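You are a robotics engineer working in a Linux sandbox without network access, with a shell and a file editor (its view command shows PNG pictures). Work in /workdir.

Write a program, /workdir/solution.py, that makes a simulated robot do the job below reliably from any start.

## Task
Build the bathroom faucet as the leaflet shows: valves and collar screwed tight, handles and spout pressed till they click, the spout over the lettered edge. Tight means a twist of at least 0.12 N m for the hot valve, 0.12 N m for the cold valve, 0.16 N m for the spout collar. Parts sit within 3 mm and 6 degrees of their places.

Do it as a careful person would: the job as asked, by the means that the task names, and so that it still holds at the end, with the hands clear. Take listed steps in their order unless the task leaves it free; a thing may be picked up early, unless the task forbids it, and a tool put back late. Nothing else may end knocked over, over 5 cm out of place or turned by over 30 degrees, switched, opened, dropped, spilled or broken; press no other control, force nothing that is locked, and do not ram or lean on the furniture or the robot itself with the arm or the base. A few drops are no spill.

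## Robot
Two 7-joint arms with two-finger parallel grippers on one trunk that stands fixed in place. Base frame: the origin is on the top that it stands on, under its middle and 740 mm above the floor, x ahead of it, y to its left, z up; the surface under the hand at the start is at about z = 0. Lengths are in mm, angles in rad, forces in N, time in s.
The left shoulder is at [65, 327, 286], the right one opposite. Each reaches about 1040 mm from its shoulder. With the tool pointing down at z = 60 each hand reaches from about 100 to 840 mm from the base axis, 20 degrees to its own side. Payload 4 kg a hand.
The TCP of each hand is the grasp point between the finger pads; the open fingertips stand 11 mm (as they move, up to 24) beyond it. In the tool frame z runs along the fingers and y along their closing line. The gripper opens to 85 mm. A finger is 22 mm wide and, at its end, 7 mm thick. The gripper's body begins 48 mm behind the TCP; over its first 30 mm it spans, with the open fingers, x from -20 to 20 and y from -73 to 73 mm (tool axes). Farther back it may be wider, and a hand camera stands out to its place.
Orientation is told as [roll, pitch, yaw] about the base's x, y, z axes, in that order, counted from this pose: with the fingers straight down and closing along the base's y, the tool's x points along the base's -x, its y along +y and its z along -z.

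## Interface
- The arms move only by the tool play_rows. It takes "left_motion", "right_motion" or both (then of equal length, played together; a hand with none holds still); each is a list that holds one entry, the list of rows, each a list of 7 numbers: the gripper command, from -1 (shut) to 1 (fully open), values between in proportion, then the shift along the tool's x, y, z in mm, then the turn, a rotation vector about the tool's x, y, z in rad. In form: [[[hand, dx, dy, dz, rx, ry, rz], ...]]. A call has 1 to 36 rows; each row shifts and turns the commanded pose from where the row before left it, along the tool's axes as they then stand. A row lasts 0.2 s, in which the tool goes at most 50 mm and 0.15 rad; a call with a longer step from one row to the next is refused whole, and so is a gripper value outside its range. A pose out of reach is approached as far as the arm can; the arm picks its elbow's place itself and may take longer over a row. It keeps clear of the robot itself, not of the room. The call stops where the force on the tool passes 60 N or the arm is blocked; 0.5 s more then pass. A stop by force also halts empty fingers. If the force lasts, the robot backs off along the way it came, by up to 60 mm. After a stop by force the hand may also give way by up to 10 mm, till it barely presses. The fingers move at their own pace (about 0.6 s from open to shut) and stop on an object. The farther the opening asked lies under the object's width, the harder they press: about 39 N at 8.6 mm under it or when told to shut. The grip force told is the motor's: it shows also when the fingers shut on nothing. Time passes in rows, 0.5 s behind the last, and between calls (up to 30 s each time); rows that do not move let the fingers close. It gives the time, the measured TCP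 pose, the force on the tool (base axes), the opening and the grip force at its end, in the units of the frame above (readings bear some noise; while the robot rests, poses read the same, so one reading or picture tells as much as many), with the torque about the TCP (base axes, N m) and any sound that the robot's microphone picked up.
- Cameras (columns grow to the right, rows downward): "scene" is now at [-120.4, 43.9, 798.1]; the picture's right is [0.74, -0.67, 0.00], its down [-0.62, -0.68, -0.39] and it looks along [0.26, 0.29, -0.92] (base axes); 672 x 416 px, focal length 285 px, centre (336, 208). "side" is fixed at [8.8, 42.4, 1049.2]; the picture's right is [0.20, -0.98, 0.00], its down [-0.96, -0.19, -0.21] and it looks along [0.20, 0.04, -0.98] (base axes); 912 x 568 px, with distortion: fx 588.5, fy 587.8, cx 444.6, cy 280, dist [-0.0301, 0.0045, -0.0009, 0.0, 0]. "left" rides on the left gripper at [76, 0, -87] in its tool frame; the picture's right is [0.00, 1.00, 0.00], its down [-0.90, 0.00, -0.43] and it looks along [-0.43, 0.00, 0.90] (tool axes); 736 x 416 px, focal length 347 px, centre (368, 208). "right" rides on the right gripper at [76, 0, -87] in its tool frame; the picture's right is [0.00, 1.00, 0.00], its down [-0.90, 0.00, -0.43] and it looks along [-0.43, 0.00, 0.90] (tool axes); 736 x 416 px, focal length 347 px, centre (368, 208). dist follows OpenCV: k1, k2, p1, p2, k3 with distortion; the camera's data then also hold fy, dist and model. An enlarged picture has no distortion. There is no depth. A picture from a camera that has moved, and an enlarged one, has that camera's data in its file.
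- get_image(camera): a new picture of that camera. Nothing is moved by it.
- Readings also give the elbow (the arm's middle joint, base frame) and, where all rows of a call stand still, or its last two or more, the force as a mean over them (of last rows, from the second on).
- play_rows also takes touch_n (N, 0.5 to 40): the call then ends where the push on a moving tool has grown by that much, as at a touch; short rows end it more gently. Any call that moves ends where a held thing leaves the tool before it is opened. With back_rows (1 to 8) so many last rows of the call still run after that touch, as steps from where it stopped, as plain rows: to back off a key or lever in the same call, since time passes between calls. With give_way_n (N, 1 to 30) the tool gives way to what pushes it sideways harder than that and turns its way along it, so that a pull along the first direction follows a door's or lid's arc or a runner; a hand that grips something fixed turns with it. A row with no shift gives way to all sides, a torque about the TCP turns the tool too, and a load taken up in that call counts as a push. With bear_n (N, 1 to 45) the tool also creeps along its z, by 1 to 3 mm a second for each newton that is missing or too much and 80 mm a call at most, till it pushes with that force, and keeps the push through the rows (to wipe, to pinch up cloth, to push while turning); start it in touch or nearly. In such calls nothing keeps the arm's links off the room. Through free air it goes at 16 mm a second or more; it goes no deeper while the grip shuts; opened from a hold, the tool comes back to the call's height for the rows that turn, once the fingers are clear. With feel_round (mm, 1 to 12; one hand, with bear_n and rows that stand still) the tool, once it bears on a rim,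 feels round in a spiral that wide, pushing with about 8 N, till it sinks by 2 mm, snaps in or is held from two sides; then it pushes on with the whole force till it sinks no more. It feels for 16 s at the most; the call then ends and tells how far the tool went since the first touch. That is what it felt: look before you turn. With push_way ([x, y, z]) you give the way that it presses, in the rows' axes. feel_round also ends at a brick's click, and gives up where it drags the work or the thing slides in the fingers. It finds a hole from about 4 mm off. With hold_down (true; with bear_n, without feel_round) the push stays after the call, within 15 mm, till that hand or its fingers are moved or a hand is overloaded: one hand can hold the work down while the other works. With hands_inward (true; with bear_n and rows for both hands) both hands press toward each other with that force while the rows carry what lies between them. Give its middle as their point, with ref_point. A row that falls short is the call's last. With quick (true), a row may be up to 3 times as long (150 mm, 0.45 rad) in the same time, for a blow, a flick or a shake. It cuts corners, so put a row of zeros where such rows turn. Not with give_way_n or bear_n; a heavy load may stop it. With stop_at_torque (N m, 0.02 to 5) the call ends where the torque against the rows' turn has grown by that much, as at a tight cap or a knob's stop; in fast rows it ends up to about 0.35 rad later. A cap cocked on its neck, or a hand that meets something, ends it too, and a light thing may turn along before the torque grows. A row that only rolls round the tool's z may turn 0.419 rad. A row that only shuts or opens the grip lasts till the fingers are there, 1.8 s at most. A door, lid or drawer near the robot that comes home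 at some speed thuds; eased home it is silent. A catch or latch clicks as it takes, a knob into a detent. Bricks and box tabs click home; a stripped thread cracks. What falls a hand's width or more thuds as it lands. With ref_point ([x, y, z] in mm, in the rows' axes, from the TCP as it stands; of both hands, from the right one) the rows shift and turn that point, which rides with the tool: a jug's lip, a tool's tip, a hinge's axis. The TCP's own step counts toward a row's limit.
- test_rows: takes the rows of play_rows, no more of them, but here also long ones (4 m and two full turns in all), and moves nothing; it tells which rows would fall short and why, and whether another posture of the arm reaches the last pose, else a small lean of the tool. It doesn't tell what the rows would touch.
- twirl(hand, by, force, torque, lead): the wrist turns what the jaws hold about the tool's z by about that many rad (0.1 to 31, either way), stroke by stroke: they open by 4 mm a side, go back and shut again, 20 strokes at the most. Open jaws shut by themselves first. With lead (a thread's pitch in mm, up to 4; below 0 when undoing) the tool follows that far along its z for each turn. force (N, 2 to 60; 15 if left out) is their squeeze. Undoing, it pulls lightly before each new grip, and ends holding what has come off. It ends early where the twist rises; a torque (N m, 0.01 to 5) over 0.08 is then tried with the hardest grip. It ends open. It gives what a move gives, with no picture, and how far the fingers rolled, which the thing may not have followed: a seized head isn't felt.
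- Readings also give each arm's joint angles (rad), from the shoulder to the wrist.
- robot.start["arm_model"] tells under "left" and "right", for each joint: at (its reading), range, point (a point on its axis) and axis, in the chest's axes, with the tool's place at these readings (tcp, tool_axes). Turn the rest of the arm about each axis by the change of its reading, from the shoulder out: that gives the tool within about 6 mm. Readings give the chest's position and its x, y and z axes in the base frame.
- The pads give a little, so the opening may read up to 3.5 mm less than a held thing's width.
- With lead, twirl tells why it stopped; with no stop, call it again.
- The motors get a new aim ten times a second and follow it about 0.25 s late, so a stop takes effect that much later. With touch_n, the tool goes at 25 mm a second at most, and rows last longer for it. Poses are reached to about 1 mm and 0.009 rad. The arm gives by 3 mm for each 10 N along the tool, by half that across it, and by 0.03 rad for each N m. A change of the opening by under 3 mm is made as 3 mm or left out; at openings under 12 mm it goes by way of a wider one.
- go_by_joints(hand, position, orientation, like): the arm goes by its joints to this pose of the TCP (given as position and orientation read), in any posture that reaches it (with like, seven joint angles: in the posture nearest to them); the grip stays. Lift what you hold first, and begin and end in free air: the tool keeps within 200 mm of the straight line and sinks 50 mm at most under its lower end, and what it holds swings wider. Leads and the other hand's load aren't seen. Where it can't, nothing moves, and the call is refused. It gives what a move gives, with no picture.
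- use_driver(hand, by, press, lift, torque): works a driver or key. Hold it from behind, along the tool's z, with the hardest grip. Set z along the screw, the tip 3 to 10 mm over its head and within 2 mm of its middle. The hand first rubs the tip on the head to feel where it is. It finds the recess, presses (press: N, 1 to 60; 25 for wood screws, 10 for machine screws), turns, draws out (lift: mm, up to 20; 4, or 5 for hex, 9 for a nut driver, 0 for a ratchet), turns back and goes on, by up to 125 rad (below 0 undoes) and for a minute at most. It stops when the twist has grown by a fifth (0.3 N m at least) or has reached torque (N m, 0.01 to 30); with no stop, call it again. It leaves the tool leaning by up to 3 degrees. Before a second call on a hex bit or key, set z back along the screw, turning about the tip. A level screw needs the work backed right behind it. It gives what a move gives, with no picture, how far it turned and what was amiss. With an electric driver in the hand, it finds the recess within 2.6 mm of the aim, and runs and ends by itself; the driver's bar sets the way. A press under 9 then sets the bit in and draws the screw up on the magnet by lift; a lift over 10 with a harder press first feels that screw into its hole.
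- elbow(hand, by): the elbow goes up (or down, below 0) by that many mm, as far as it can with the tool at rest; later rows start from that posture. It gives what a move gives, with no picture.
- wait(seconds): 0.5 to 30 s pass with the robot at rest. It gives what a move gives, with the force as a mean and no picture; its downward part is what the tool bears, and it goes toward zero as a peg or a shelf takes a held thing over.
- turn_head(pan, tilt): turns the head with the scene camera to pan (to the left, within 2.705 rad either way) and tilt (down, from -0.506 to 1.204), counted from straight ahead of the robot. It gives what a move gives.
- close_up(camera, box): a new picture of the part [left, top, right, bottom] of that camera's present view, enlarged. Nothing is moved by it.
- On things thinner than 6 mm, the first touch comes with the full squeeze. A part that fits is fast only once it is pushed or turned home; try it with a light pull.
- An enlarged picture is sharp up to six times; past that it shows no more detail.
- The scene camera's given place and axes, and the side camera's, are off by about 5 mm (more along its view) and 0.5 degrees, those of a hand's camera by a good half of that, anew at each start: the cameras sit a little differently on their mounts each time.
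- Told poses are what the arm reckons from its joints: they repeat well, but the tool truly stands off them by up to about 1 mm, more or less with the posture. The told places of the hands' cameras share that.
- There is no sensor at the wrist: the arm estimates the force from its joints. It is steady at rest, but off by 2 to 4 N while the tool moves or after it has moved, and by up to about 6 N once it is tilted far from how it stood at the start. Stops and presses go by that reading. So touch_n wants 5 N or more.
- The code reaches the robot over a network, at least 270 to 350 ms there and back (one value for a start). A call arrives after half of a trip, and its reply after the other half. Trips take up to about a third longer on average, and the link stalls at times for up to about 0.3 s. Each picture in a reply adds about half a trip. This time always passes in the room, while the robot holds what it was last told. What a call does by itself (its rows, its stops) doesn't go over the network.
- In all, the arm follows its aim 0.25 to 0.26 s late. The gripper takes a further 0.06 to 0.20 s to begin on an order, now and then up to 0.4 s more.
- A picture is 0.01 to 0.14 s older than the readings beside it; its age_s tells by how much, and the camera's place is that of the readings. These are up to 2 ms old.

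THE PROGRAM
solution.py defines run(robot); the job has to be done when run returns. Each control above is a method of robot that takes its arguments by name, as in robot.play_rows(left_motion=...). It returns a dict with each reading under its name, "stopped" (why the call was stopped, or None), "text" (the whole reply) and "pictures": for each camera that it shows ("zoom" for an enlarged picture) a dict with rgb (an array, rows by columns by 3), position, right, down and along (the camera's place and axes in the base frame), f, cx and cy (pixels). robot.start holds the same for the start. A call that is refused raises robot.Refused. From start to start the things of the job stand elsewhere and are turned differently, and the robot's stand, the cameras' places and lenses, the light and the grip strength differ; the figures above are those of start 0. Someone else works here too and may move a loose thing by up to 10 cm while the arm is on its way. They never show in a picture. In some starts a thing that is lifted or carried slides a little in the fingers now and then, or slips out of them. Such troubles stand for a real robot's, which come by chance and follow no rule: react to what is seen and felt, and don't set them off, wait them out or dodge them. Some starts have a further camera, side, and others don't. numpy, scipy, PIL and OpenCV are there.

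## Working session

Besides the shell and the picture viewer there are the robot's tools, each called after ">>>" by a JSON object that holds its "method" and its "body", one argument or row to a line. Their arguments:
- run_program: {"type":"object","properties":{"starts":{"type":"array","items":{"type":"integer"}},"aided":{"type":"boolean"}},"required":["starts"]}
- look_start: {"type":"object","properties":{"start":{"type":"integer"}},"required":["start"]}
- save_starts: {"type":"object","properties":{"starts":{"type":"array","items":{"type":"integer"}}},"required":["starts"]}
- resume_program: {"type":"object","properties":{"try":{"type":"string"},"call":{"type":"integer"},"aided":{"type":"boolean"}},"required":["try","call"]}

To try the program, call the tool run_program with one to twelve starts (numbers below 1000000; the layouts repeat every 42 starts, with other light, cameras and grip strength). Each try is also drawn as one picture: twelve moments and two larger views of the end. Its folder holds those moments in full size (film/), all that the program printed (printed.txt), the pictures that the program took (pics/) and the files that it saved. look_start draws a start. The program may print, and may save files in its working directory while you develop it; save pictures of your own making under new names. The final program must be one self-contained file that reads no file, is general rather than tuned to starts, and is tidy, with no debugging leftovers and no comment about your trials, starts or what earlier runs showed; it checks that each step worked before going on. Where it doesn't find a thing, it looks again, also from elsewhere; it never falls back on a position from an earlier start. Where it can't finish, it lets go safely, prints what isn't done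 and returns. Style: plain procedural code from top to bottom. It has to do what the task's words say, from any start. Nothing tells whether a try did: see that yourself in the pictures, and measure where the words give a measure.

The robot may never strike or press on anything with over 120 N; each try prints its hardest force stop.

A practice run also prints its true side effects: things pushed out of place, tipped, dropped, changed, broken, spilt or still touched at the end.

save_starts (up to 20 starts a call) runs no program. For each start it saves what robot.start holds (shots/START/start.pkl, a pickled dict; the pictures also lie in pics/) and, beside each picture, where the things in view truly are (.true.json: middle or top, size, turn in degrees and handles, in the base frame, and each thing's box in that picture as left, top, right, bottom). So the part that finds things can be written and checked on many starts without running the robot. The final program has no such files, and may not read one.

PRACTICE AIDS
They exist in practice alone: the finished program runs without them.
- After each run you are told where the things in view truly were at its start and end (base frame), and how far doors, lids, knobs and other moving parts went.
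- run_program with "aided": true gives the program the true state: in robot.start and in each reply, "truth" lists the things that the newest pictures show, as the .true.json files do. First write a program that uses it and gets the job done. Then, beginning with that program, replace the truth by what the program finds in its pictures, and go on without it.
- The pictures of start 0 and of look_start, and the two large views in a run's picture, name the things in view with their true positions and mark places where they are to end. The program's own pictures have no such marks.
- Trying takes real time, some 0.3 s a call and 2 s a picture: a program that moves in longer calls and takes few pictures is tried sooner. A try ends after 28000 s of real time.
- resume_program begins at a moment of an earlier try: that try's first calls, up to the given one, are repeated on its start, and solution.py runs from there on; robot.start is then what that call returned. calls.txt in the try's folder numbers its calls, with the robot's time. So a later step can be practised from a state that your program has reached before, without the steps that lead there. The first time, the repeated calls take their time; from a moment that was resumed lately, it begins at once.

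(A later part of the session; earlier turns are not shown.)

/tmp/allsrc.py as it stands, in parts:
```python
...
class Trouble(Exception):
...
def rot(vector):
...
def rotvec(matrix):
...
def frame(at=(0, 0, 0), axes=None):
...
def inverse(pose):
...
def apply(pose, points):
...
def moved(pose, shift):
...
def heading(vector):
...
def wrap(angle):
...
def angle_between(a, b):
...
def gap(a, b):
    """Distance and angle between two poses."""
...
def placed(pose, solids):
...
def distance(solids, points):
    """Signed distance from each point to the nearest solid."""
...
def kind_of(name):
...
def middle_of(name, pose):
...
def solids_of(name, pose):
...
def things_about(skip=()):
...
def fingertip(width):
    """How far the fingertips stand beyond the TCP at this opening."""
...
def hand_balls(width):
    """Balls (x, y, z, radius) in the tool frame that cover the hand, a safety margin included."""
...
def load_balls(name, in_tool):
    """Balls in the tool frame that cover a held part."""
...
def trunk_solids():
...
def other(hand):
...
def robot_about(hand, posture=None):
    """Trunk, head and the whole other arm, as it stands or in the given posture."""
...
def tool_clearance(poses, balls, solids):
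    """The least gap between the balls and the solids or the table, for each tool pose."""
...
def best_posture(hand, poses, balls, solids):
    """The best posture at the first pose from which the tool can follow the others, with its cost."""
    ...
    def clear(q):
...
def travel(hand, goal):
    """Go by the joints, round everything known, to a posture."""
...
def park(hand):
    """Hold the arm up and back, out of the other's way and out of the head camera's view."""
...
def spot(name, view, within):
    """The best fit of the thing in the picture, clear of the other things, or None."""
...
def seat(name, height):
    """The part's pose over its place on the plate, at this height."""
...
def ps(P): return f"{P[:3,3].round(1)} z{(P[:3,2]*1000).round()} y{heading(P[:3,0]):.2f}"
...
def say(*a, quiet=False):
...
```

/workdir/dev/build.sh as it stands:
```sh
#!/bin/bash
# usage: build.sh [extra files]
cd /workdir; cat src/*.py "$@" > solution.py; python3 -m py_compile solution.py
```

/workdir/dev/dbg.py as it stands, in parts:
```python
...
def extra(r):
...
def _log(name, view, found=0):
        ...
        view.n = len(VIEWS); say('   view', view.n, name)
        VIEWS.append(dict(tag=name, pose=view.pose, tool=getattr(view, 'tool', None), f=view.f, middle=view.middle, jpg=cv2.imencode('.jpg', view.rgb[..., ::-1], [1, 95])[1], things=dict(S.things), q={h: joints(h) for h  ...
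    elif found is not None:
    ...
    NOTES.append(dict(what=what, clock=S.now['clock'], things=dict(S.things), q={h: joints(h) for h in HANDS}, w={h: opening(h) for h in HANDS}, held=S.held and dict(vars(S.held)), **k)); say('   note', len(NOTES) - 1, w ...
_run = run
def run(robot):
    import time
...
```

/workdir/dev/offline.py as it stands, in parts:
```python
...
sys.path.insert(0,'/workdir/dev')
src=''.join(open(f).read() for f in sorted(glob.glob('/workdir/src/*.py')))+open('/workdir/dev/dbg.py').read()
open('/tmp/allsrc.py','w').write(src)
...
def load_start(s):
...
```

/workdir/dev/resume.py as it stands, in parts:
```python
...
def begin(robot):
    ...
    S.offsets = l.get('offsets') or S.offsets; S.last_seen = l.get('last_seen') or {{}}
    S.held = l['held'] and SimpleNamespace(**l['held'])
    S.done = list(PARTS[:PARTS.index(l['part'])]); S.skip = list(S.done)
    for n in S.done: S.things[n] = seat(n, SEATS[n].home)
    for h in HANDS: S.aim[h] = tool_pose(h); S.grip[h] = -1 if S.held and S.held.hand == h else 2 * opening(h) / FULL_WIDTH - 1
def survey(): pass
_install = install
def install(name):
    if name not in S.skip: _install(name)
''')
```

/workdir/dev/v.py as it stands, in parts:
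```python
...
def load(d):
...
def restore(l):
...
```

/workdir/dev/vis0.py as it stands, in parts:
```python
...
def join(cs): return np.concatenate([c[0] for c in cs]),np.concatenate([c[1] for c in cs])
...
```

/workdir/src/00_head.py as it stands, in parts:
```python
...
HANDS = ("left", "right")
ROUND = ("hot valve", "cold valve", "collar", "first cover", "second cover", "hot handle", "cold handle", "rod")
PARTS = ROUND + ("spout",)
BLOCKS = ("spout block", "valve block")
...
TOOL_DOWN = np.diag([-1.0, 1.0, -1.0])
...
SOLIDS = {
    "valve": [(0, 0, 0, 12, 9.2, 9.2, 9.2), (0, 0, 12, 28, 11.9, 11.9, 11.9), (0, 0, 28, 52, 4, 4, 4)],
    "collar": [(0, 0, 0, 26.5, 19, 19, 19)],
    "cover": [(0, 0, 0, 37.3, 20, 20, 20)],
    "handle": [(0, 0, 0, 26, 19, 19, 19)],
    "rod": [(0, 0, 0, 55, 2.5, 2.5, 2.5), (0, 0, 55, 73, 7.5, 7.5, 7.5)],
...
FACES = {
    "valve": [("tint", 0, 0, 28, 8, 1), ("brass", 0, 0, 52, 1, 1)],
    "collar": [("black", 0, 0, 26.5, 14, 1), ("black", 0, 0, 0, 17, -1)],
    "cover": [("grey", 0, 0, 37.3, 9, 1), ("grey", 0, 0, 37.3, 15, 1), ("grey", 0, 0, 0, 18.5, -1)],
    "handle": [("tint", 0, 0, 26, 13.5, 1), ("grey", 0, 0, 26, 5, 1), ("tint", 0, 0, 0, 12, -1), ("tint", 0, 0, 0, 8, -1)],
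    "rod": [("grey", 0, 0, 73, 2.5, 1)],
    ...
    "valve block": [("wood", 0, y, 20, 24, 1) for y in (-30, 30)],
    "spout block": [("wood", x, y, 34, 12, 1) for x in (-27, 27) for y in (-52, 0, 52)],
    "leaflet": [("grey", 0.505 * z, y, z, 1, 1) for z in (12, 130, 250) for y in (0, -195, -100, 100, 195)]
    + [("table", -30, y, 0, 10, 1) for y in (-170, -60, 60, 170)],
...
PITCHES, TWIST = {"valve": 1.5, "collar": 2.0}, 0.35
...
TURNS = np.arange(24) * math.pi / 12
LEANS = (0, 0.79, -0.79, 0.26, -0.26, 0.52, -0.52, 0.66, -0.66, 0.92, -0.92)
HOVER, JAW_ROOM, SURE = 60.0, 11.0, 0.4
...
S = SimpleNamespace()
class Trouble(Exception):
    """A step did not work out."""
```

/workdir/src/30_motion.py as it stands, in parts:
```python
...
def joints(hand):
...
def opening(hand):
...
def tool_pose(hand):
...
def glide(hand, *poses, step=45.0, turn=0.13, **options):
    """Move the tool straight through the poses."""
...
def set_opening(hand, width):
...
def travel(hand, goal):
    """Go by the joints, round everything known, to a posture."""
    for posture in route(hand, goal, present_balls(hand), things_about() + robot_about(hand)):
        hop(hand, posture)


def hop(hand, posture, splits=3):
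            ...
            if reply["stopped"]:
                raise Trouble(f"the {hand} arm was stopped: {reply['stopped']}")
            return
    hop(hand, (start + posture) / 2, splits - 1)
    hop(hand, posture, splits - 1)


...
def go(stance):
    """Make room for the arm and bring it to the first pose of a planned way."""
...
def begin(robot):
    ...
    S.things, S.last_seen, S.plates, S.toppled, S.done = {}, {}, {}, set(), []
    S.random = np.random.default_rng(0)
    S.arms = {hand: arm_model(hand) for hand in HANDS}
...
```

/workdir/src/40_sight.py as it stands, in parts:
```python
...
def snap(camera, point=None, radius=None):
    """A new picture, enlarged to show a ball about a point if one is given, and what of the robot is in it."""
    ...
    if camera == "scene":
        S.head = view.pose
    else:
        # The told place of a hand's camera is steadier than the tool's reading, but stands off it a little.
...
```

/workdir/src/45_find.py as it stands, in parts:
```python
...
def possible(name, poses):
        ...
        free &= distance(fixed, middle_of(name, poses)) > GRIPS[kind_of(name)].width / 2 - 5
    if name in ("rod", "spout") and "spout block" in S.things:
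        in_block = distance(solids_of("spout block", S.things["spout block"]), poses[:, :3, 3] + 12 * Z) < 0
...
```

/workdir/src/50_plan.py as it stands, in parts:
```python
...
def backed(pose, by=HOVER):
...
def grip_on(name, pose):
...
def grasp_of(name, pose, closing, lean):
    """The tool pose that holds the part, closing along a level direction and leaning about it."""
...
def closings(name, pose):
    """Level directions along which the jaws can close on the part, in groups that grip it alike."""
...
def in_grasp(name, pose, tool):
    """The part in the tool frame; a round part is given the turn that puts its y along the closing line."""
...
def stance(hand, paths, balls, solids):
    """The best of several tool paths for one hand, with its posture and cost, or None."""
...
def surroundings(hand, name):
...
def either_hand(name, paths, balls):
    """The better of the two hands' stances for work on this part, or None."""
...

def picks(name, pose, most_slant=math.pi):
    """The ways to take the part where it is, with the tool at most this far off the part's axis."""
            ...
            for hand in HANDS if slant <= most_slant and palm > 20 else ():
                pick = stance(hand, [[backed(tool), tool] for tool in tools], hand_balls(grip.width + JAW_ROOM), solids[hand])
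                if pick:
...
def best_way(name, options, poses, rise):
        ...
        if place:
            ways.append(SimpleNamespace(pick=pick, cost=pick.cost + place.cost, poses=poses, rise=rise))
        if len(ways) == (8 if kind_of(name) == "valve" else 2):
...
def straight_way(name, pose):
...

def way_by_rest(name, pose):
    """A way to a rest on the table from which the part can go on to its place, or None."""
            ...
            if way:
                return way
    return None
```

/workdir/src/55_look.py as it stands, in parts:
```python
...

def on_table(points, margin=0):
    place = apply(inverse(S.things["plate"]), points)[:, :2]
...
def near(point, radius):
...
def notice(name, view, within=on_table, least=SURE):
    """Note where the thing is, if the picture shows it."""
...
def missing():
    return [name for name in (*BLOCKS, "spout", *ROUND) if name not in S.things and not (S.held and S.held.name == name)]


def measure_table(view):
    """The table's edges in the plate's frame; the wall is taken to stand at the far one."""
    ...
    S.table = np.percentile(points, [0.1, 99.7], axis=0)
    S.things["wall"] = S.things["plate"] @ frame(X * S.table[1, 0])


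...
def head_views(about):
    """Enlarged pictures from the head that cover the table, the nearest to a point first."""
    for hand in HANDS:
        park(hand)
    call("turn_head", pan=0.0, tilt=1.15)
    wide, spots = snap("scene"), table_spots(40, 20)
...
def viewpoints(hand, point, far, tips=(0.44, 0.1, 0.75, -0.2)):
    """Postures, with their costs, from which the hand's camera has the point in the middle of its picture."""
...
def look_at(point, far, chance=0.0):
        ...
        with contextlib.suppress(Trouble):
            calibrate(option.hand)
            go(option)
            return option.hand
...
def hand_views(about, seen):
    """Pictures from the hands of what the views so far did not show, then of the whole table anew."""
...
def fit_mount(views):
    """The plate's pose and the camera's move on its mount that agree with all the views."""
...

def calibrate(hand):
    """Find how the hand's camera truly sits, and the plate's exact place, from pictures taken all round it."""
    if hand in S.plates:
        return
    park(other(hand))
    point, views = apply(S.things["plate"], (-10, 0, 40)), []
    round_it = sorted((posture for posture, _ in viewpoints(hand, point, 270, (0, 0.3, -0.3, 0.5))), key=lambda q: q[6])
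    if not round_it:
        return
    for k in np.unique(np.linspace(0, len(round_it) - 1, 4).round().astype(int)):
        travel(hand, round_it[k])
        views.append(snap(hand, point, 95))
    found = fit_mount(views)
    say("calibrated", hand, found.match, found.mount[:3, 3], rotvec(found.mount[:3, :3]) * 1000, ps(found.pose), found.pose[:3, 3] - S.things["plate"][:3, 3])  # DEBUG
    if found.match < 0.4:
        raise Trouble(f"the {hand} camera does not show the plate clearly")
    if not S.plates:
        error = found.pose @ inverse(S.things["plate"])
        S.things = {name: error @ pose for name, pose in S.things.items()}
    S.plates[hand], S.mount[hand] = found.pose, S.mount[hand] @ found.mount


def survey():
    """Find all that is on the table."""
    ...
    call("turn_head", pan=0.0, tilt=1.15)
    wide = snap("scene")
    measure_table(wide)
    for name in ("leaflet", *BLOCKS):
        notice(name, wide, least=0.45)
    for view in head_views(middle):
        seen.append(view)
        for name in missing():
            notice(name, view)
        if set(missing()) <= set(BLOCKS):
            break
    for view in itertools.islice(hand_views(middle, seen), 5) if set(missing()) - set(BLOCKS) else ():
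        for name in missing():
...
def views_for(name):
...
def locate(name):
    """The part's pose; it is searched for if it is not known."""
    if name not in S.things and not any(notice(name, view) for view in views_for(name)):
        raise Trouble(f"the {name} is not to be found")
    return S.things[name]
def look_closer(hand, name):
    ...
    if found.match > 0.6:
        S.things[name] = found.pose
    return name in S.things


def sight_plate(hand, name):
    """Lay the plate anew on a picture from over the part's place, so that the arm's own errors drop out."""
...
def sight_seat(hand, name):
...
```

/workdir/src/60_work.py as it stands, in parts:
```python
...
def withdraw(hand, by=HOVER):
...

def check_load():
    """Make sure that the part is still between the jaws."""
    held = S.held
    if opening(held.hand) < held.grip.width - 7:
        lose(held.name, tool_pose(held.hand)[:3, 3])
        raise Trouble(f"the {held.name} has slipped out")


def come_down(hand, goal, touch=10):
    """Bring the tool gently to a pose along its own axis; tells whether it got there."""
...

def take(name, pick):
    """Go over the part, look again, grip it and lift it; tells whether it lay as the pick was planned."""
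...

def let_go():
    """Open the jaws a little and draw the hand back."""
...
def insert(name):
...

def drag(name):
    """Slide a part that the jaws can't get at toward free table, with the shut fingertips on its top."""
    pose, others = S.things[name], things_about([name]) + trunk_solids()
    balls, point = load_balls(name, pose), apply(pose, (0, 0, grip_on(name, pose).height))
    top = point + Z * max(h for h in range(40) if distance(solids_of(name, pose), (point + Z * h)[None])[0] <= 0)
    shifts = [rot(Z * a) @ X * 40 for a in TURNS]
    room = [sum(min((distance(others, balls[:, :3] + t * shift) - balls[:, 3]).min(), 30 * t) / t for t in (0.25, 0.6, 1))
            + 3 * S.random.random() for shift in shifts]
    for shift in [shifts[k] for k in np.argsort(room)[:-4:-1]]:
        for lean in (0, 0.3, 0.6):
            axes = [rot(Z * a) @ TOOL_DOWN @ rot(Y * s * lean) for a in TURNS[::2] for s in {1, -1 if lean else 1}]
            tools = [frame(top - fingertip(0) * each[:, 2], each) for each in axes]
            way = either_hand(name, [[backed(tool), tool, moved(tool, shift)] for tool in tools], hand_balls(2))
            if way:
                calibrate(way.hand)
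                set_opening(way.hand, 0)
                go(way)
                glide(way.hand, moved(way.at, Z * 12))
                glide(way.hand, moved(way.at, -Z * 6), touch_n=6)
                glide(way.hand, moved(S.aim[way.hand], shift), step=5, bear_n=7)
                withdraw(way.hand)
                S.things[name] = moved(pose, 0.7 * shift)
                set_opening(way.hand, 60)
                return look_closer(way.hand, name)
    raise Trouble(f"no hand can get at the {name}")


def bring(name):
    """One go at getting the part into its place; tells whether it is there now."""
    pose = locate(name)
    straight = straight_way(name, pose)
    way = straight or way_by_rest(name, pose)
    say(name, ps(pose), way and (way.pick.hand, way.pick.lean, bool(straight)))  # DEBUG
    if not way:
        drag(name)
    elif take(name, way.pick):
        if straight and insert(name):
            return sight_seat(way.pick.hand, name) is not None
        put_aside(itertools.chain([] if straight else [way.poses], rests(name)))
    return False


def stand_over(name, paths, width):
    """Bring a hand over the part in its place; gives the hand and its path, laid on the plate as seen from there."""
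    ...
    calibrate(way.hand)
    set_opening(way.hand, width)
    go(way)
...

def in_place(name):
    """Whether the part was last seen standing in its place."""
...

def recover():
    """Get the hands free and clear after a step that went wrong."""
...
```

View /workdir/view/a.png

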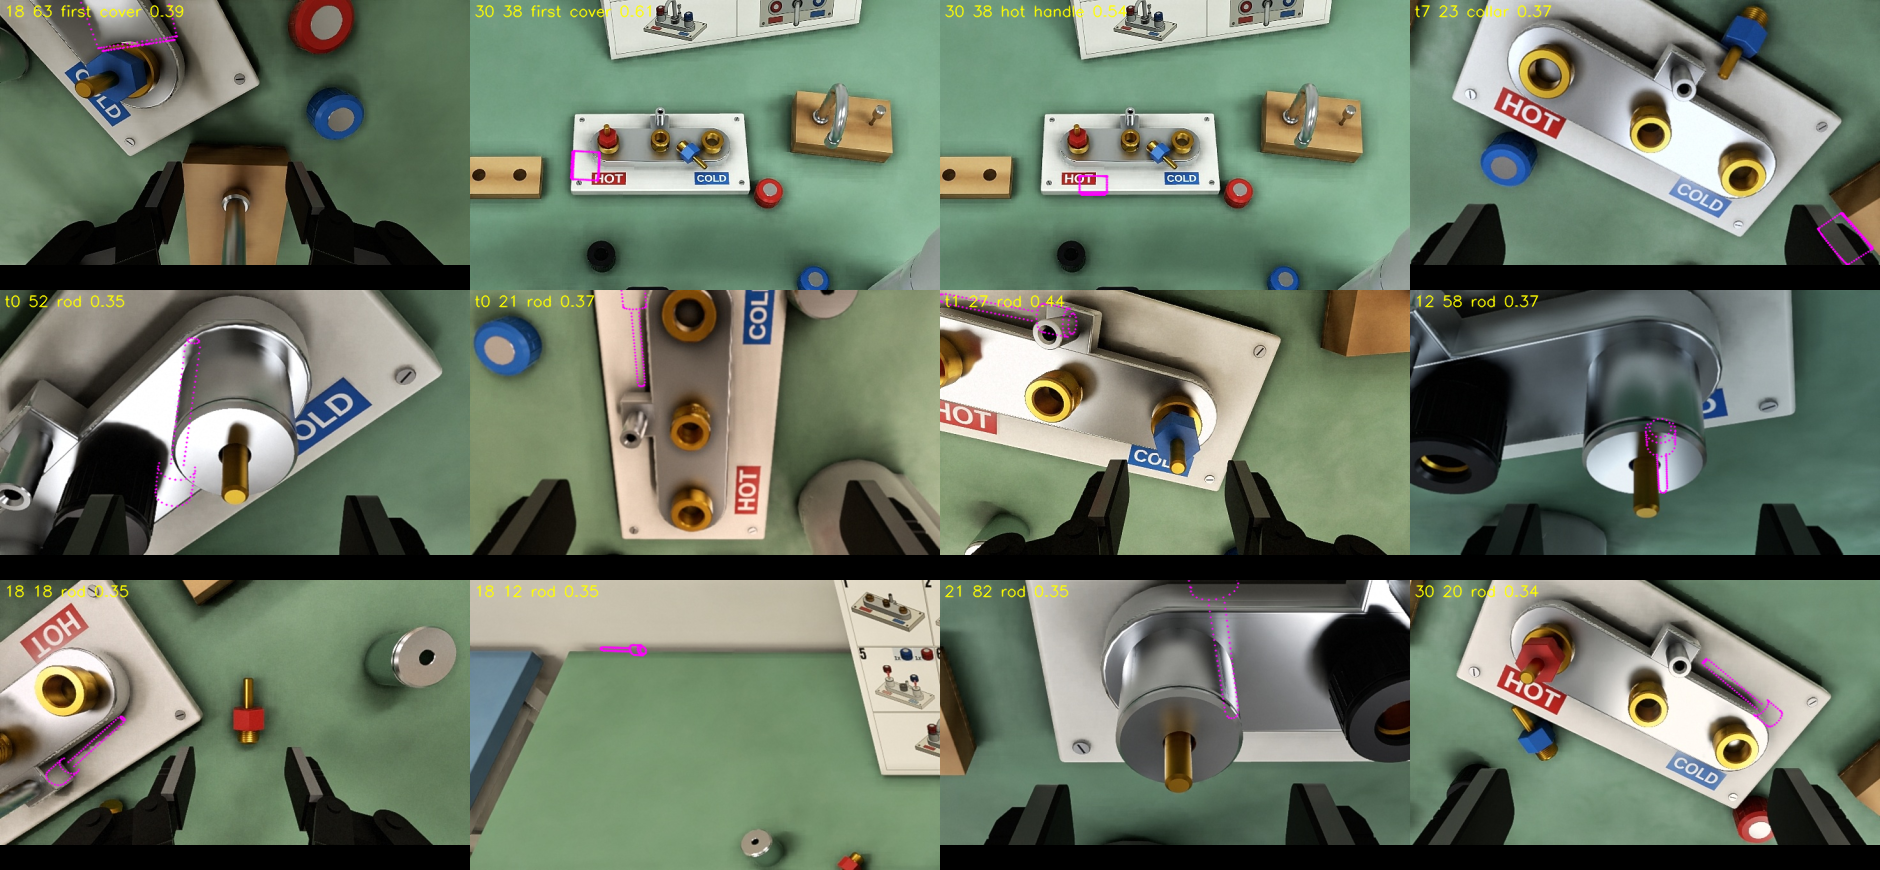

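```bash
cd /workdir; python3 - <<'E'
def sub(p, pairs):
    s=open(p).read()
    for a,b in pairs:
        assert a in s, (p,a)
        s=s.replace(a,b,1)
    open(p,'w').write(s)
def block(p, start, end, new):
    s=open(p).read(); i=s.index(start); j=s.index(end,i+1); open(p,'w').write(s[:i]+new+s[j:])
sub('src/40_sight.py',[("        S.head = view.pose\n","        S.head, view.pose = view.pose, S.head_error @ view.pose\n")])
sub('src/30_motion.py',[("    S.random = np","    S.head_error, S.ghosts, S.fences = np.eye(4), [], []\n    S.random = np"),
 ("things_about() + robot_about(hand)):\n        hop(hand, posture)","things_about() + robot_about(hand) + S.fences):\n        hop(hand, posture)"),
 ('''                raise Trouble(f"the {hand} arm was stopped: {reply['stopped']}")
''','''                raise Trouble(f"the {hand} arm was stopped: {reply['stopped']}")
            if np.abs(joints(hand) - posture).max() > 0.2:
                raise Trouble(f"the {hand} arm took another posture")
''')])
sub('src/45_find.py',[('''    if name in ("rod", "spout") and "spout block"''','''    for ghost in S.ghosts if name in S.toppled else ():
        free &= np.linalg.norm(middle_of(name, poses) - ghost, axis=1) > 20
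    if name in ("rod", "spout") and "spout block"''')])
sub('src/55_look.py',[
 ('''    return [name for name in (*BLOCKS, "spout", *ROUND) if name not in S.things and not (S.held and S.held.name == name)]''',
  '''    """What is still to be found; the plain grey covers come last, as other things may pass for them."""
    return sorted((name for name in (*BLOCKS, "spout", *ROUND) if name not in S.things), key=lambda name: "cover" in name)'''),
 ('''    S.things["wall"] = S.things["plate"] @ frame(X * S.table[1, 0])
''','''    (near_edge, right), (far_edge, left) = S.table
    S.things["wall"] = S.things["plate"] @ frame(X * far_edge)
    S.fences = placed(S.things["plate"], [(x, y, 0, 250, 1000, 1000, 0)
                                          for x, y in ((near_edge - 1100, 0), (0, right - 1100), (0, left + 1100))])
'''),
 ('''        error = found.pose @ inverse(S.things["plate"])
        S.things = {name: error @ pose''','''        S.head_error = found.pose @ inverse(S.things["plate"])
        S.things = {name: S.head_error @ pose'''),
 ('''    wide = snap("scene")
    measure_table(wide)
''','''    wide = snap("scene")
    notice("plate", snap("scene", middle, 170), near(middle, 40), 0.33)
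    measure_table(wide)
'''),
 ('''        raise Trouble(f"the {name} is not to be found")''','''        S.ghosts.clear()
        raise Trouble(f"the {name} is not to be found")'''),
 ('''        S.things[name] = found.pose
    return name in S.things
''','''        S.things[name] = found.pose
    elif name in S.toppled:
        S.ghosts.append(place)
    return name in S.things
'''),
])
sub('src/50_plan.py',[('''                pick = stance(hand, [[backed(tool), tool] for tool in tools], hand_balls(grip.width + JAW_ROOM), solids[hand])''',
 '''                paths = [[backed(tool), tool, moved(tool, Z * lift_for(name))] for tool in tools]
                pick = stance(hand, paths, hand_balls(grip.width + JAW_ROOM), solids[hand])'''),
 ('''def picks(''','''def lift_for(name):
    return 45 if name in ("rod", "spout") else 22


def picks('''),
 ('''def way_by_rest(''','''def drag_shifts(name, pose):
    """Level shifts that leave the part freer for the jaws without running it into something, the best first."""
    grip, others = grip_on(name, pose), things_about([name]) + trunk_solids()
    balls, hand = load_balls(name, pose), hand_balls(grip.width + JAW_ROOM)
    tools = np.array([grasp_of(name, pose, closing, lean) for group in closings(name, pose)
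                      for closing in group[::3] for lean in LEANS[:7]])

    def merit(shift):
        gaps = [(distance(others, balls[:, :3] + t * shift) - balls[:, 3]).min() for t in np.linspace(0, 2, 9)]
        free = [tool_clearance(moved(tools, t * shift), hand, others) for t in (0.7, 1.5)]
        edge = not on_table((pose[:3, 3] + 2 * shift)[None], 40)[0]
        return (np.log(np.exp(np.minimum(free, 0) / 6).sum()) + min(min(gaps[:6]) - min(gaps[0], 3), 0)
                - 5 * edge + (0.1 + S.chance / 2) * S.random.random())

    return sorted((rot(Z * a) @ X * 45 for a in TURNS), key=merit, reverse=True)


def way_by_rest(''')])
block('src/60_work.py','def check_load','def come_down','''def check_load():
    """Make sure that the part is still between the jaws."""
    held = S.held
    if opening(held.hand) < held.grip.width - 7:
        lose(held.name, tool_pose(held.hand)[:3, 3])
        raise Trouble(f"the {held.name} has slipped out")


''')
block('src/60_work.py','def take(','def let_go','''def go_over(name, way, width):
    """Bring a hand over a loose part and look at it again; tells whether it lies about as it did."""
    planned, hand = S.things[name], way.hand
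    spare = tool_clearance(way.above[None], hand_balls(width), surroundings(hand, name))[0]
    set_opening(hand, width + np.clip(spare, 0, 15))
    go(way)
    return (look_closer(hand, name) and angle_between(S.things[name][:3, 2], planned[:3, 2]) < 0.3
            and np.linalg.norm(middle_of(name, S.things[name]) - middle_of(name, planned)) < 25)


def take(name, way):
    """Go over the part, look again, grip it and lift it; tells whether it lay as the pick was planned."""
    pick, hand = way.pick, way.pick.hand
    if not go_over(name, pick, pick.grip.width + JAW_ROOM):
        return False
    pose = S.things[name]
    closing = max((c for group in closings(name, pose) for c in group), key=lambda c: c @ pick.at[:3, 1])
    grasp = grasp_of(name, pose, closing, pick.lean)
    say("  seen", ps(pose), "off", np.array(gap(grasp, pick.at)))  # DEBUG
    if gap(grasp, pick.at)[1] > 0.3 or not best_posture(
            hand, [backed(grasp), grasp], hand_balls(pick.grip.width + JAW_ROOM - 2), surroundings(hand, name)):
        return False
    set_opening(hand, pick.grip.width + JAW_ROOM)
    glide(hand, backed(grasp))
    if come_down(hand, grasp):
        set_opening(hand, 0)
        if -5 < opening(hand) - pick.grip.width < 2.5:
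            across = inverse(tool_pose(hand)) @ pose
            across = moved(across, -Y * apply(across, (0, 0, pick.grip.height))[1])
            S.held = SimpleNamespace(hand=hand, name=name, grip=pick.grip, in_tool=in_grasp(name, across, np.eye(4)),
                                     rests=way.rests)
            del S.things[name]
            glide(hand, moved(S.aim[hand], Z * lift_for(name)))
            check_load()
            return True
        set_opening(hand, pick.grip.width + JAW_ROOM)
    withdraw(hand)
    if name in S.toppled:
        S.ghosts.append(middle_of(name, pose))
    lose(name, middle_of(name, pose))
    raise Trouble(f"the jaws missed the {name}")


''')
block('src/60_work.py','def drag(','def stand_over','''def drag(name):
    """Slide a part that the jaws can't get at toward free table, with the shut fingertips on its top."""
    def top():
        points = apply(S.things[name], (0, 0, grip_on(name, S.things[name]).height)) + np.outer(np.arange(40), Z)
        return points[distance(solids_of(name, S.things[name]), points) <= 0][-1]

    point = top()
    for shift, lean in itertools.product(drag_shifts(name, S.things[name])[:6], (0, 0.3, 0.6)):
        axes = [rot(Z * a) @ TOOL_DOWN @ rot(Y * s * lean) for a in TURNS[::2] for s in {1, -1 if lean else 1}]
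        tools = [frame(point - fingertip(0) * each[:, 2], each) for each in axes]
        way = either_hand(name, [[backed(tool), tool, moved(tool, shift)] for tool in tools], hand_balls(2))
        if way:
            break
    else:
        raise Trouble(f"no hand can get at the {name}")
    hand = way.hand
    say("  drag", hand, shift, lean)  # DEBUG
    if calibrate(hand) or not go_over(name, way, 45):
        return
    at = moved(way.at, top() - point)
    set_opening(hand, 0)
    glide(hand, backed(at), backed(at, 14))
    glide(hand, backed(at, -6), touch_n=6)
    glide(hand, moved(S.aim[hand], shift), step=5, bear_n=7)
    withdraw(hand)
    S.things[name] = moved(S.things[name], 0.7 * shift)
    set_opening(hand, 50)
    look_closer(hand, name)


def fetch(name):
    """One go at taking the part, so that it can go to its place or else to a better rest."""
    pose = locate(name)
    way = straight_way(name, pose) or way_by_rest(name, pose)
    say(name, ps(pose), way and (way.pick.hand, way.pick.lean, not way.rests))  # DEBUG
    if not way:
        drag(name)
    elif not calibrate(way.pick.hand):
        take(name, way)


def deliver(name):
    """Bring the held part to its place; where that can't be done, put it down to take it anew."""
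    held = S.held
    check_load()
    if not held.rests and insert(name):
        sight_seat(held.hand, name)
    else:
        put_aside(itertools.chain(held.rests, rests(name)))


''')
sub('src/50_plan.py',[("ways.append(SimpleNamespace(pick=pick, cost=pick.cost + place.cost, poses=poses, rise=rise))","ways.append(SimpleNamespace(pick=pick, cost=pick.cost + place.cost, rests=[]))"),
 ("            if way:\n                return way","            if way:\n                way.rests = [poses]\n                return way")])
sub('src/55_look.py',[('''    """Find how the hand's camera truly sits, and the plate's exact place, from pictures taken all round it."""
    if hand in S.plates:
        return
''','''    """Find how the hand's camera truly sits, and the plate's exact place, from pictures taken all round it.

    This is done once for each hand; tells whether it was done now."""
    if hand in S.plates:
        return False
'''),("    if not round_it:\n        return\n","    if not round_it:\n        return False\n"),
 ("S.mount[hand] @ found.mount\n","S.mount[hand] @ found.mount\n    return True\n")])
E
grep -n "def fasten" -A60 src/60_work.py | head -5
```

```text
290:def fasten(name, clicks):
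291-    """Finish a part that rests in its place and check it; `clicks` had been heard before it came there."""
292-    kind, found = kind_of(name), inverse(S.things["plate"]) @ S.things[name]
293-    if kind in PITCHES:
294-        return screw(name)
```

```bash
cd /workdir; cat > dev/ed.py <<'E'
import os
os.chdir('/workdir')
def sub(p, pairs):
    s=open(p).read()
    for a,b in pairs:
        assert a in s, (p,a)
        s=s.replace(a,b,1)
    open(p,'w').write(s)
def block(p, start, end, new):
    s=open(p).read(); i=s.index(start); j=s.index(end,i+1) if end else len(s); open(p,'w').write(s[:i]+new+s[j:])
E
cd dev; python3 - <<'E'
from ed import *
sub('src/60_work.py',[("    if calibrate(hand) or not go_over(name, way, 45):","    if not go_over(name, way, 45):"),
 ('''    pose = locate(name)
    way = straight_way''','''    pose = locate(name)
    if in_place(name):
        return
    way = straight_way'''),
 ('''    if not way:
        drag(name)
    elif not calibrate(way.pick.hand):
        take(name, way)
''','''    if way:
        take(name, way)
    else:
        drag(name)
'''),("    calibrate(way.hand)\n    set_opening(way.hand, width)","    set_opening(way.hand, width)")])
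block('src/60_work.py','def fasten(','def in_place','''def fasten(name, clicks):
    """Finish a part that rests in its place; tells whether it is done.  `clicks` had been heard before it came."""
    kind = kind_of(name)
    if kind in PITCHES:
        return screw(name)
    if kind == "handle" and S.clicks == clicks:
        press_handle(name)
    if kind == "spout":
        found = press_spout(S.clicks > clicks)
        if found is None or abs(wrap(heading(-found[:3, 0]))) > 0.06:
            return False
    return in_place(name) and (kind in ("cover", "rod") or S.clicks > clicks)


''')
block('src/60_work.py','def recover(',None,'''def install(name):
    """Bring a part to its place and fasten it, going on from whatever happens to it on the way."""
    clicks = S.clicks
    for attempt in range(30):
        S.chance = np.clip(0.25 * (attempt - 2), 0, 2)
        try:
            if not S.held and not in_place(name):
                fetch(name)
            if S.held:
                clicks = S.clicks
                deliver(name)
            if in_place(name) and fasten(name, clicks):
                return
        except (Trouble, S.robot.Refused) as trouble:
            print(f"{name}: {trouble}")
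            say("TROUBLE", name, trouble)  # DEBUG
    raise Trouble(f"the {name} could not be fitted")


def clear_hands():
    """Put down what is still held and take the arms away."""
    if S.held:
        with contextlib.suppress(Trouble, S.robot.Refused):
            put_aside(rests(S.held.name))
    if S.held:
        tool = S.aim[S.held.hand]
        glide(S.held.hand, moved(tool, -Z * tool[2, 3]), touch_n=6)
        let_go()
    for hand in HANDS if "wall" in S.things else ():
        with contextlib.suppress(Trouble, S.robot.Refused):
            park(hand)


def run(robot):
    begin(robot)
    try:
        survey()
        say("survey", missing(), S.table.ravel())  # DEBUG
        for name in PARTS:
            install(name)
            S.done.append(name)
        print("The faucet is built.")
    except (Trouble, robot.Refused) as trouble:
        print(f"Stopped: {trouble}. Not done: {', '.join(name for name in PARTS if name not in S.done)}.")
    clear_hands()
''')
sub('src/60_work.py',[("    set_opening(way.hand, 60)\n    return sight_seat(way.hand, name)","    set_opening(way.hand, 60)\n    sight_seat(way.hand, name)")])
sub('src/55_look.py',[("            calibrate(option.hand)\n",""),
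('''    if name not in S.things and not any(''','''    if name in S.last_seen and name not in S.things and near(seat(name, 0)[:3, 3], 60)(S.last_seen[name][None])[0]:
        sight_seat(None, name)
    if name not in S.things and not any('''),
('''    for view in itertools.islice(hand_views(middle, seen), 5)''','''    for hand in HANDS:
        calibrate(hand)
    for view in itertools.islice(hand_views(middle, seen), 5)''')])
block('src/55_look.py','def calibrate(','def survey','''def calibrate(hand):
    """Find how the hand's camera truly sits, and the plate's exact place, from pictures taken all round it."""
    park(other(hand))
    point = apply(S.things["plate"], (-10, 0, 40))
    for far in (270, 310, 240):
        round_it = sorted((posture for posture, _ in viewpoints(hand, point, far, (0, 0.3, -0.3, 0.5))), key=lambda q: q[6])
        views = []
        for k in np.unique(np.linspace(0, len(round_it) - 1, 4).round().astype(int)) if round_it else ():
            with contextlib.suppress(Trouble):
                travel(hand, round_it[k])
                views.append(snap(hand, point, 95))
        found = views and fit_mount(views)
        if found and found.match > 0.4:
            say("calibrated", hand, len(views), found.match, found.mount[:3, 3], rotvec(found.mount[:3, :3]) * 1000, ps(found.pose), found.pose[:3, 3] - S.things["plate"][:3, 3])  # DEBUG
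            if not S.plates:
                S.head_error = found.pose @ inverse(S.things["plate"])
                S.things = {name: S.head_error @ pose for name, pose in S.things.items()}
            S.plates[hand], S.mount[hand] = found.pose, S.mount[hand] @ found.mount
            return
        say("NOT CALIBRATED", hand, far, len(views), found and found.match)  # DEBUG


''')
s=open('dev/dbg.py').read()
s=s.replace("_run = run\n",'''_call = call
def call(control, **a):
    r = _call(control, **a); t = extra(r); t = re.sub(r'\\| stops so far[^|]*', '', t)
    odd = re.search('leant|thud|crack|left the tool|out of reach|blocked|fell short', t) or (r.get('stopped') and control != 'twirl' and 'touch' not in str(r['stopped']))
    if odd: say('ODD', control, {k: v for k, v in a.items() if 'motion' not in k and k not in ('position', 'orientation', 'like')}, t[:200])
    return r
_run = run
''',1).replace("done=list(S.done),","done=list(S.done), head_error=S.head_error, fences=S.fences,")
open('dev/dbg.py','w').write(s)
s=open('dev/resume.py').read()
s=s.replace("    S.held = l['held']","    S.head_error = l.get('head_error', np.eye(4)); S.fences = l.get('fences', [])\n    S.held = l['held']").replace("    for n in S.done: S.things","    if S.held: vars(S.held).setdefault('rests', [])\n    for n in S.done: S.things")
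open('dev/resume.py','w').write(s)
E
cd /workdir; sed -n '/view 8 /,/view 12 /p' runs/023_start3/say.txt | head -20; cd dev; python3 v.py 023_start3 2,4,5,6,7,8
```

```text
18    view 8 scene
18    view 9 scene
18    view 10 scene
18    view 11 scene
18    view 12 scene
```

View /workdir/view/a.png

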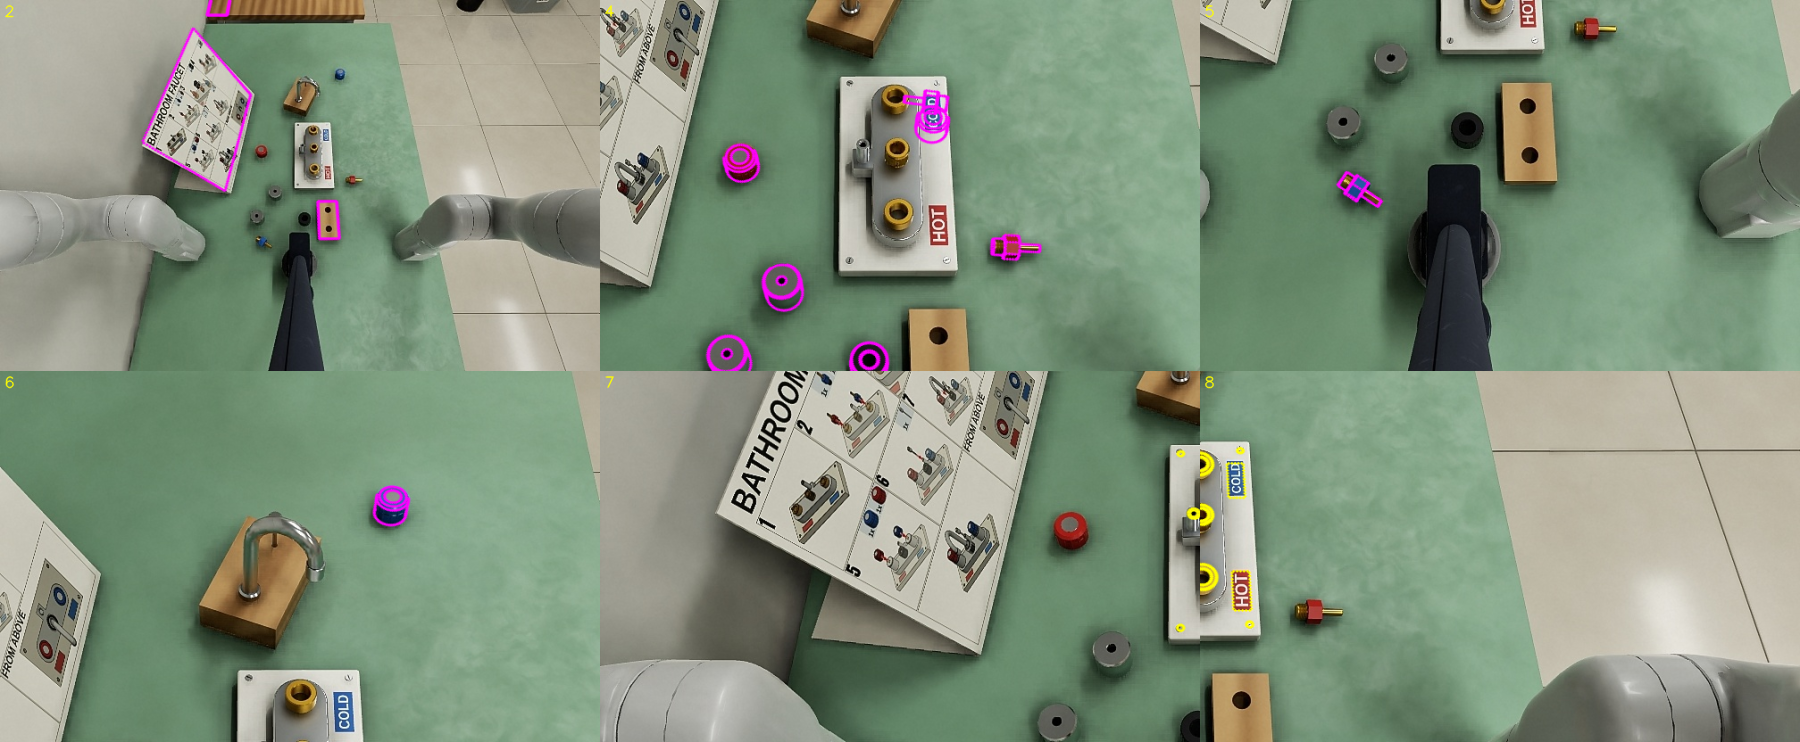

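```bash
cd /workdir/dev; python3 - <<'E'
from ed import *
sub('src/00_head.py',[('''    "spout block": [("wood", x, y, 34, 12, 1) for x in (-27, 27) for y in (-52, 0, 52)],''',
'''    "spout block": [("wood", x, y, 34, 12, 1) for x in (-27, 27) for y in (-52, 0, 52)],
''' .rstrip('\n')),
('''HUES =''','''for block in BLOCKS:
    FACES[block] += [("table", x * (SOLIDS[block][0][4] + 28), y * (SOLIDS[block][0][5] + 28), 0, 6, 1)
                     for x, y in ((1, 0), (-1, 0), (0, 1), (0, -1))]
HUES =''')])
sub('src/55_look.py',[("def on_table(points, margin=0):","def on_table(points, margin=10):"),
('''def measure_table''','''def notice_missing(names, view):
    """Look for these things in the picture, rod and spout by way of their block; tells whether all parts are found."""
    if "spout block" not in names and {"rod", "spout"} & set(names):
        notice("spout block", view, least=0.5)
    return all([notice(name, view) or name in BLOCKS for name in names])


def measure_table'''),
('''        for name in missing():
            notice(name, view)
        if set(missing()) <= set(BLOCKS):
            break
''','''        if notice_missing(missing(), view):
            break
'''),('''        for name in missing():
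            notice(name, view)
        if set(missing()) <= set(BLOCKS):
            break
''','''        if notice_missing(missing(), view):
            break
'''),("not any(notice(name, view) for view in views_for(name))","not any(notice_missing([name], view) for view in views_for(name))")])
E
cat > g4.py <<'E'
import sys,time
from v import *
for run in sorted(glob.glob('/workdir/runs/023*')):
    V,F=load(run); s=int(run.split('start')[1]); _,T=load_start(s); V,F=load(run)
    k=[k for k,l in enumerate(V) if l['tag']=='scene' and 'wall' in l['things']][0]
    v=restore(V[k]); out=[]
    for b in BLOCKS:
        f=spot(b,v,on_table); out.append(f and (round(float(f.quality),2), int(np.linalg.norm((f.pose-T[b])[:2,3])) if b in T else '?'))
    print(s,k,out)
E
OMP_NUM_THREADS=1 python3 g4.py
```

```text
0 2 [(0.8, 8), (0.34, 531)]
1 2 [(0.74, 4), (0.94, 3)]
12 2 [(0.69, 4), (0.51, 514)]
18 2 [(0.79, 9), (0.46, 491)]
21 2 [(0.76, 1), (0.46, 522)]
3 2 [(0.57, 8), (0.84, 0)]
30 2 [(0.7, 12), (0.78, 16)]
33 2 [(0.75, 10), (0.93, 8)]
4 2 [(0.62, 8), (0.94, 2)]
41 2 [(0.51, 2), (0.93, 1)]
5 2 [(0.86, 1), (0.95, 5)]
7 2 [(0.78, 4), (0.86, 9)]
```

```bash
cd /workdir; dev/build.sh dev/dbg.py; python3 -m pyflakes solution.py 2>&1 | head; cd dev; cat t2.py | head -30; cat > t4.py <<'E'
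from v import *
for run,k,name in [('023_start5',36,'cold valve'),('023_start5',44,'cold valve'),('023_start21',31,'cold valve'),('023_start1',15,'cold valve')]:
    V,F=load(run); restore(V[k]); 
    f=[f for f in F if f['name']==name and f['n']<=k and f.get('quality',0)>.4][-1]; S.things[name]=f['pose']
    t=time.time(); sh=drag_shifts(name,f['pose']); print(run,ps(f['pose']),np.array(sh[:4])[:,:2].round().tolist(),round(time.time()-t,1),[any(picks(name,moved(f['pose'],s*.7))) for s in sh[:4]])
E
OMP_NUM_THREADS=1 python3 t4.py
```

```text
python3.13: No module named pyflakes
from offline import *
for s in map(int,sys.argv[1:]):
    r,T=load_start(s)
    if 'plate' not in T: print(s,'no plate'); continue
    S.things=T; S.table=np.array([[-377,-700],[473,700.]]); o=f'{s}:'
    S.now=dict(S.now)
    for h in HANDS: S.now[h+'_joint angles']=PARKED
    for n in PARTS:
        t=time.time()
        if n in T:
            w=straight_way(n,T[n]); k=''
            if not w: w=way_by_rest(n,T[n]); k='REST'
            o+=f" {n[0]}{n.split()[-1][:2]}="+(f"{w.pick.hand[0]}{w.pick.lean:.1f}{k}" if w else 'NONE')
        T[n]=seat(n,SEATS[n].home); kind=kind_of(n)
        if kind in PITCHES:
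            home=seat(n,SEATS[n].home+4); tools=[grasp_of(n,home,rot(Z*a)@home[:3,1],0) for a in TURNS]
            for steps in (8,6,4,2,0):
                w=either_hand(n,[[backed(tool,50)]+[tool@flat(0,0,a) for a in TURNS[:steps+1]] for tool in tools],hand_balls(GRIPS[kind].width+17))
                if w: break
            o+=f"/{w.hand[0]}{steps}" if w else '/NOSCREW'
        if kind=='handle':
            top=seat(n,77+26+fingertip(0)); tools=[top@frame(axes=rot(Z*a)@TOOL_DOWN) for a in TURNS]
            w=either_hand(n,[[backed(t_,20),t_] for t_ in tools],hand_balls(0)); o+='/'+w.hand[0] if w else '/NOPRESS'
        if kind=='spout':
            g=seat(n,37.6); w=either_hand(n,[[backed(t_,55),t_] for t_ in [grasp_of(n,g,k*g[:3,1],0) for k in (1,-1)]],hand_balls(35)); o+='/'+w.hand[0] if w else '/NOPRESS'
        if time.time()-t>8: o+=f'({time.time()-t:.0f}s)'
    print(o,flush=True)
023_start5 [135.4 284.8  11.7] z[511. 860.   0.] y1.03 [[43.0, 12.0], [39.0, -23.0], [39.0, 22.0], [32.0, -32.0]] 0.3 [True, True, True, True]
023_start5 [124.  268.   11.4] z[422. 907.   0.] y1.14 [[39.0, -23.0], [32.0, -32.0], [23.0, -39.0], [43.0, -12.0]] 0.3 [False, True, True, False]
023_start21 [240.4  75.   11.6] z[936. 353.   0.] y0.36 [[-39.0, -22.0], [-23.0, -39.0], [-32.0, -32.0], [-43.0, -12.0]] 0.3 [True, True, True, False]
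023_start1 [159.1 312.7  10.8] z[-423. -906.    0.] y-2.01 [[32.0, -32.0], [23.0, -39.0], [12.0, -43.0], [39.0, -23.0]] 0.3 [True, True, True, True]
```

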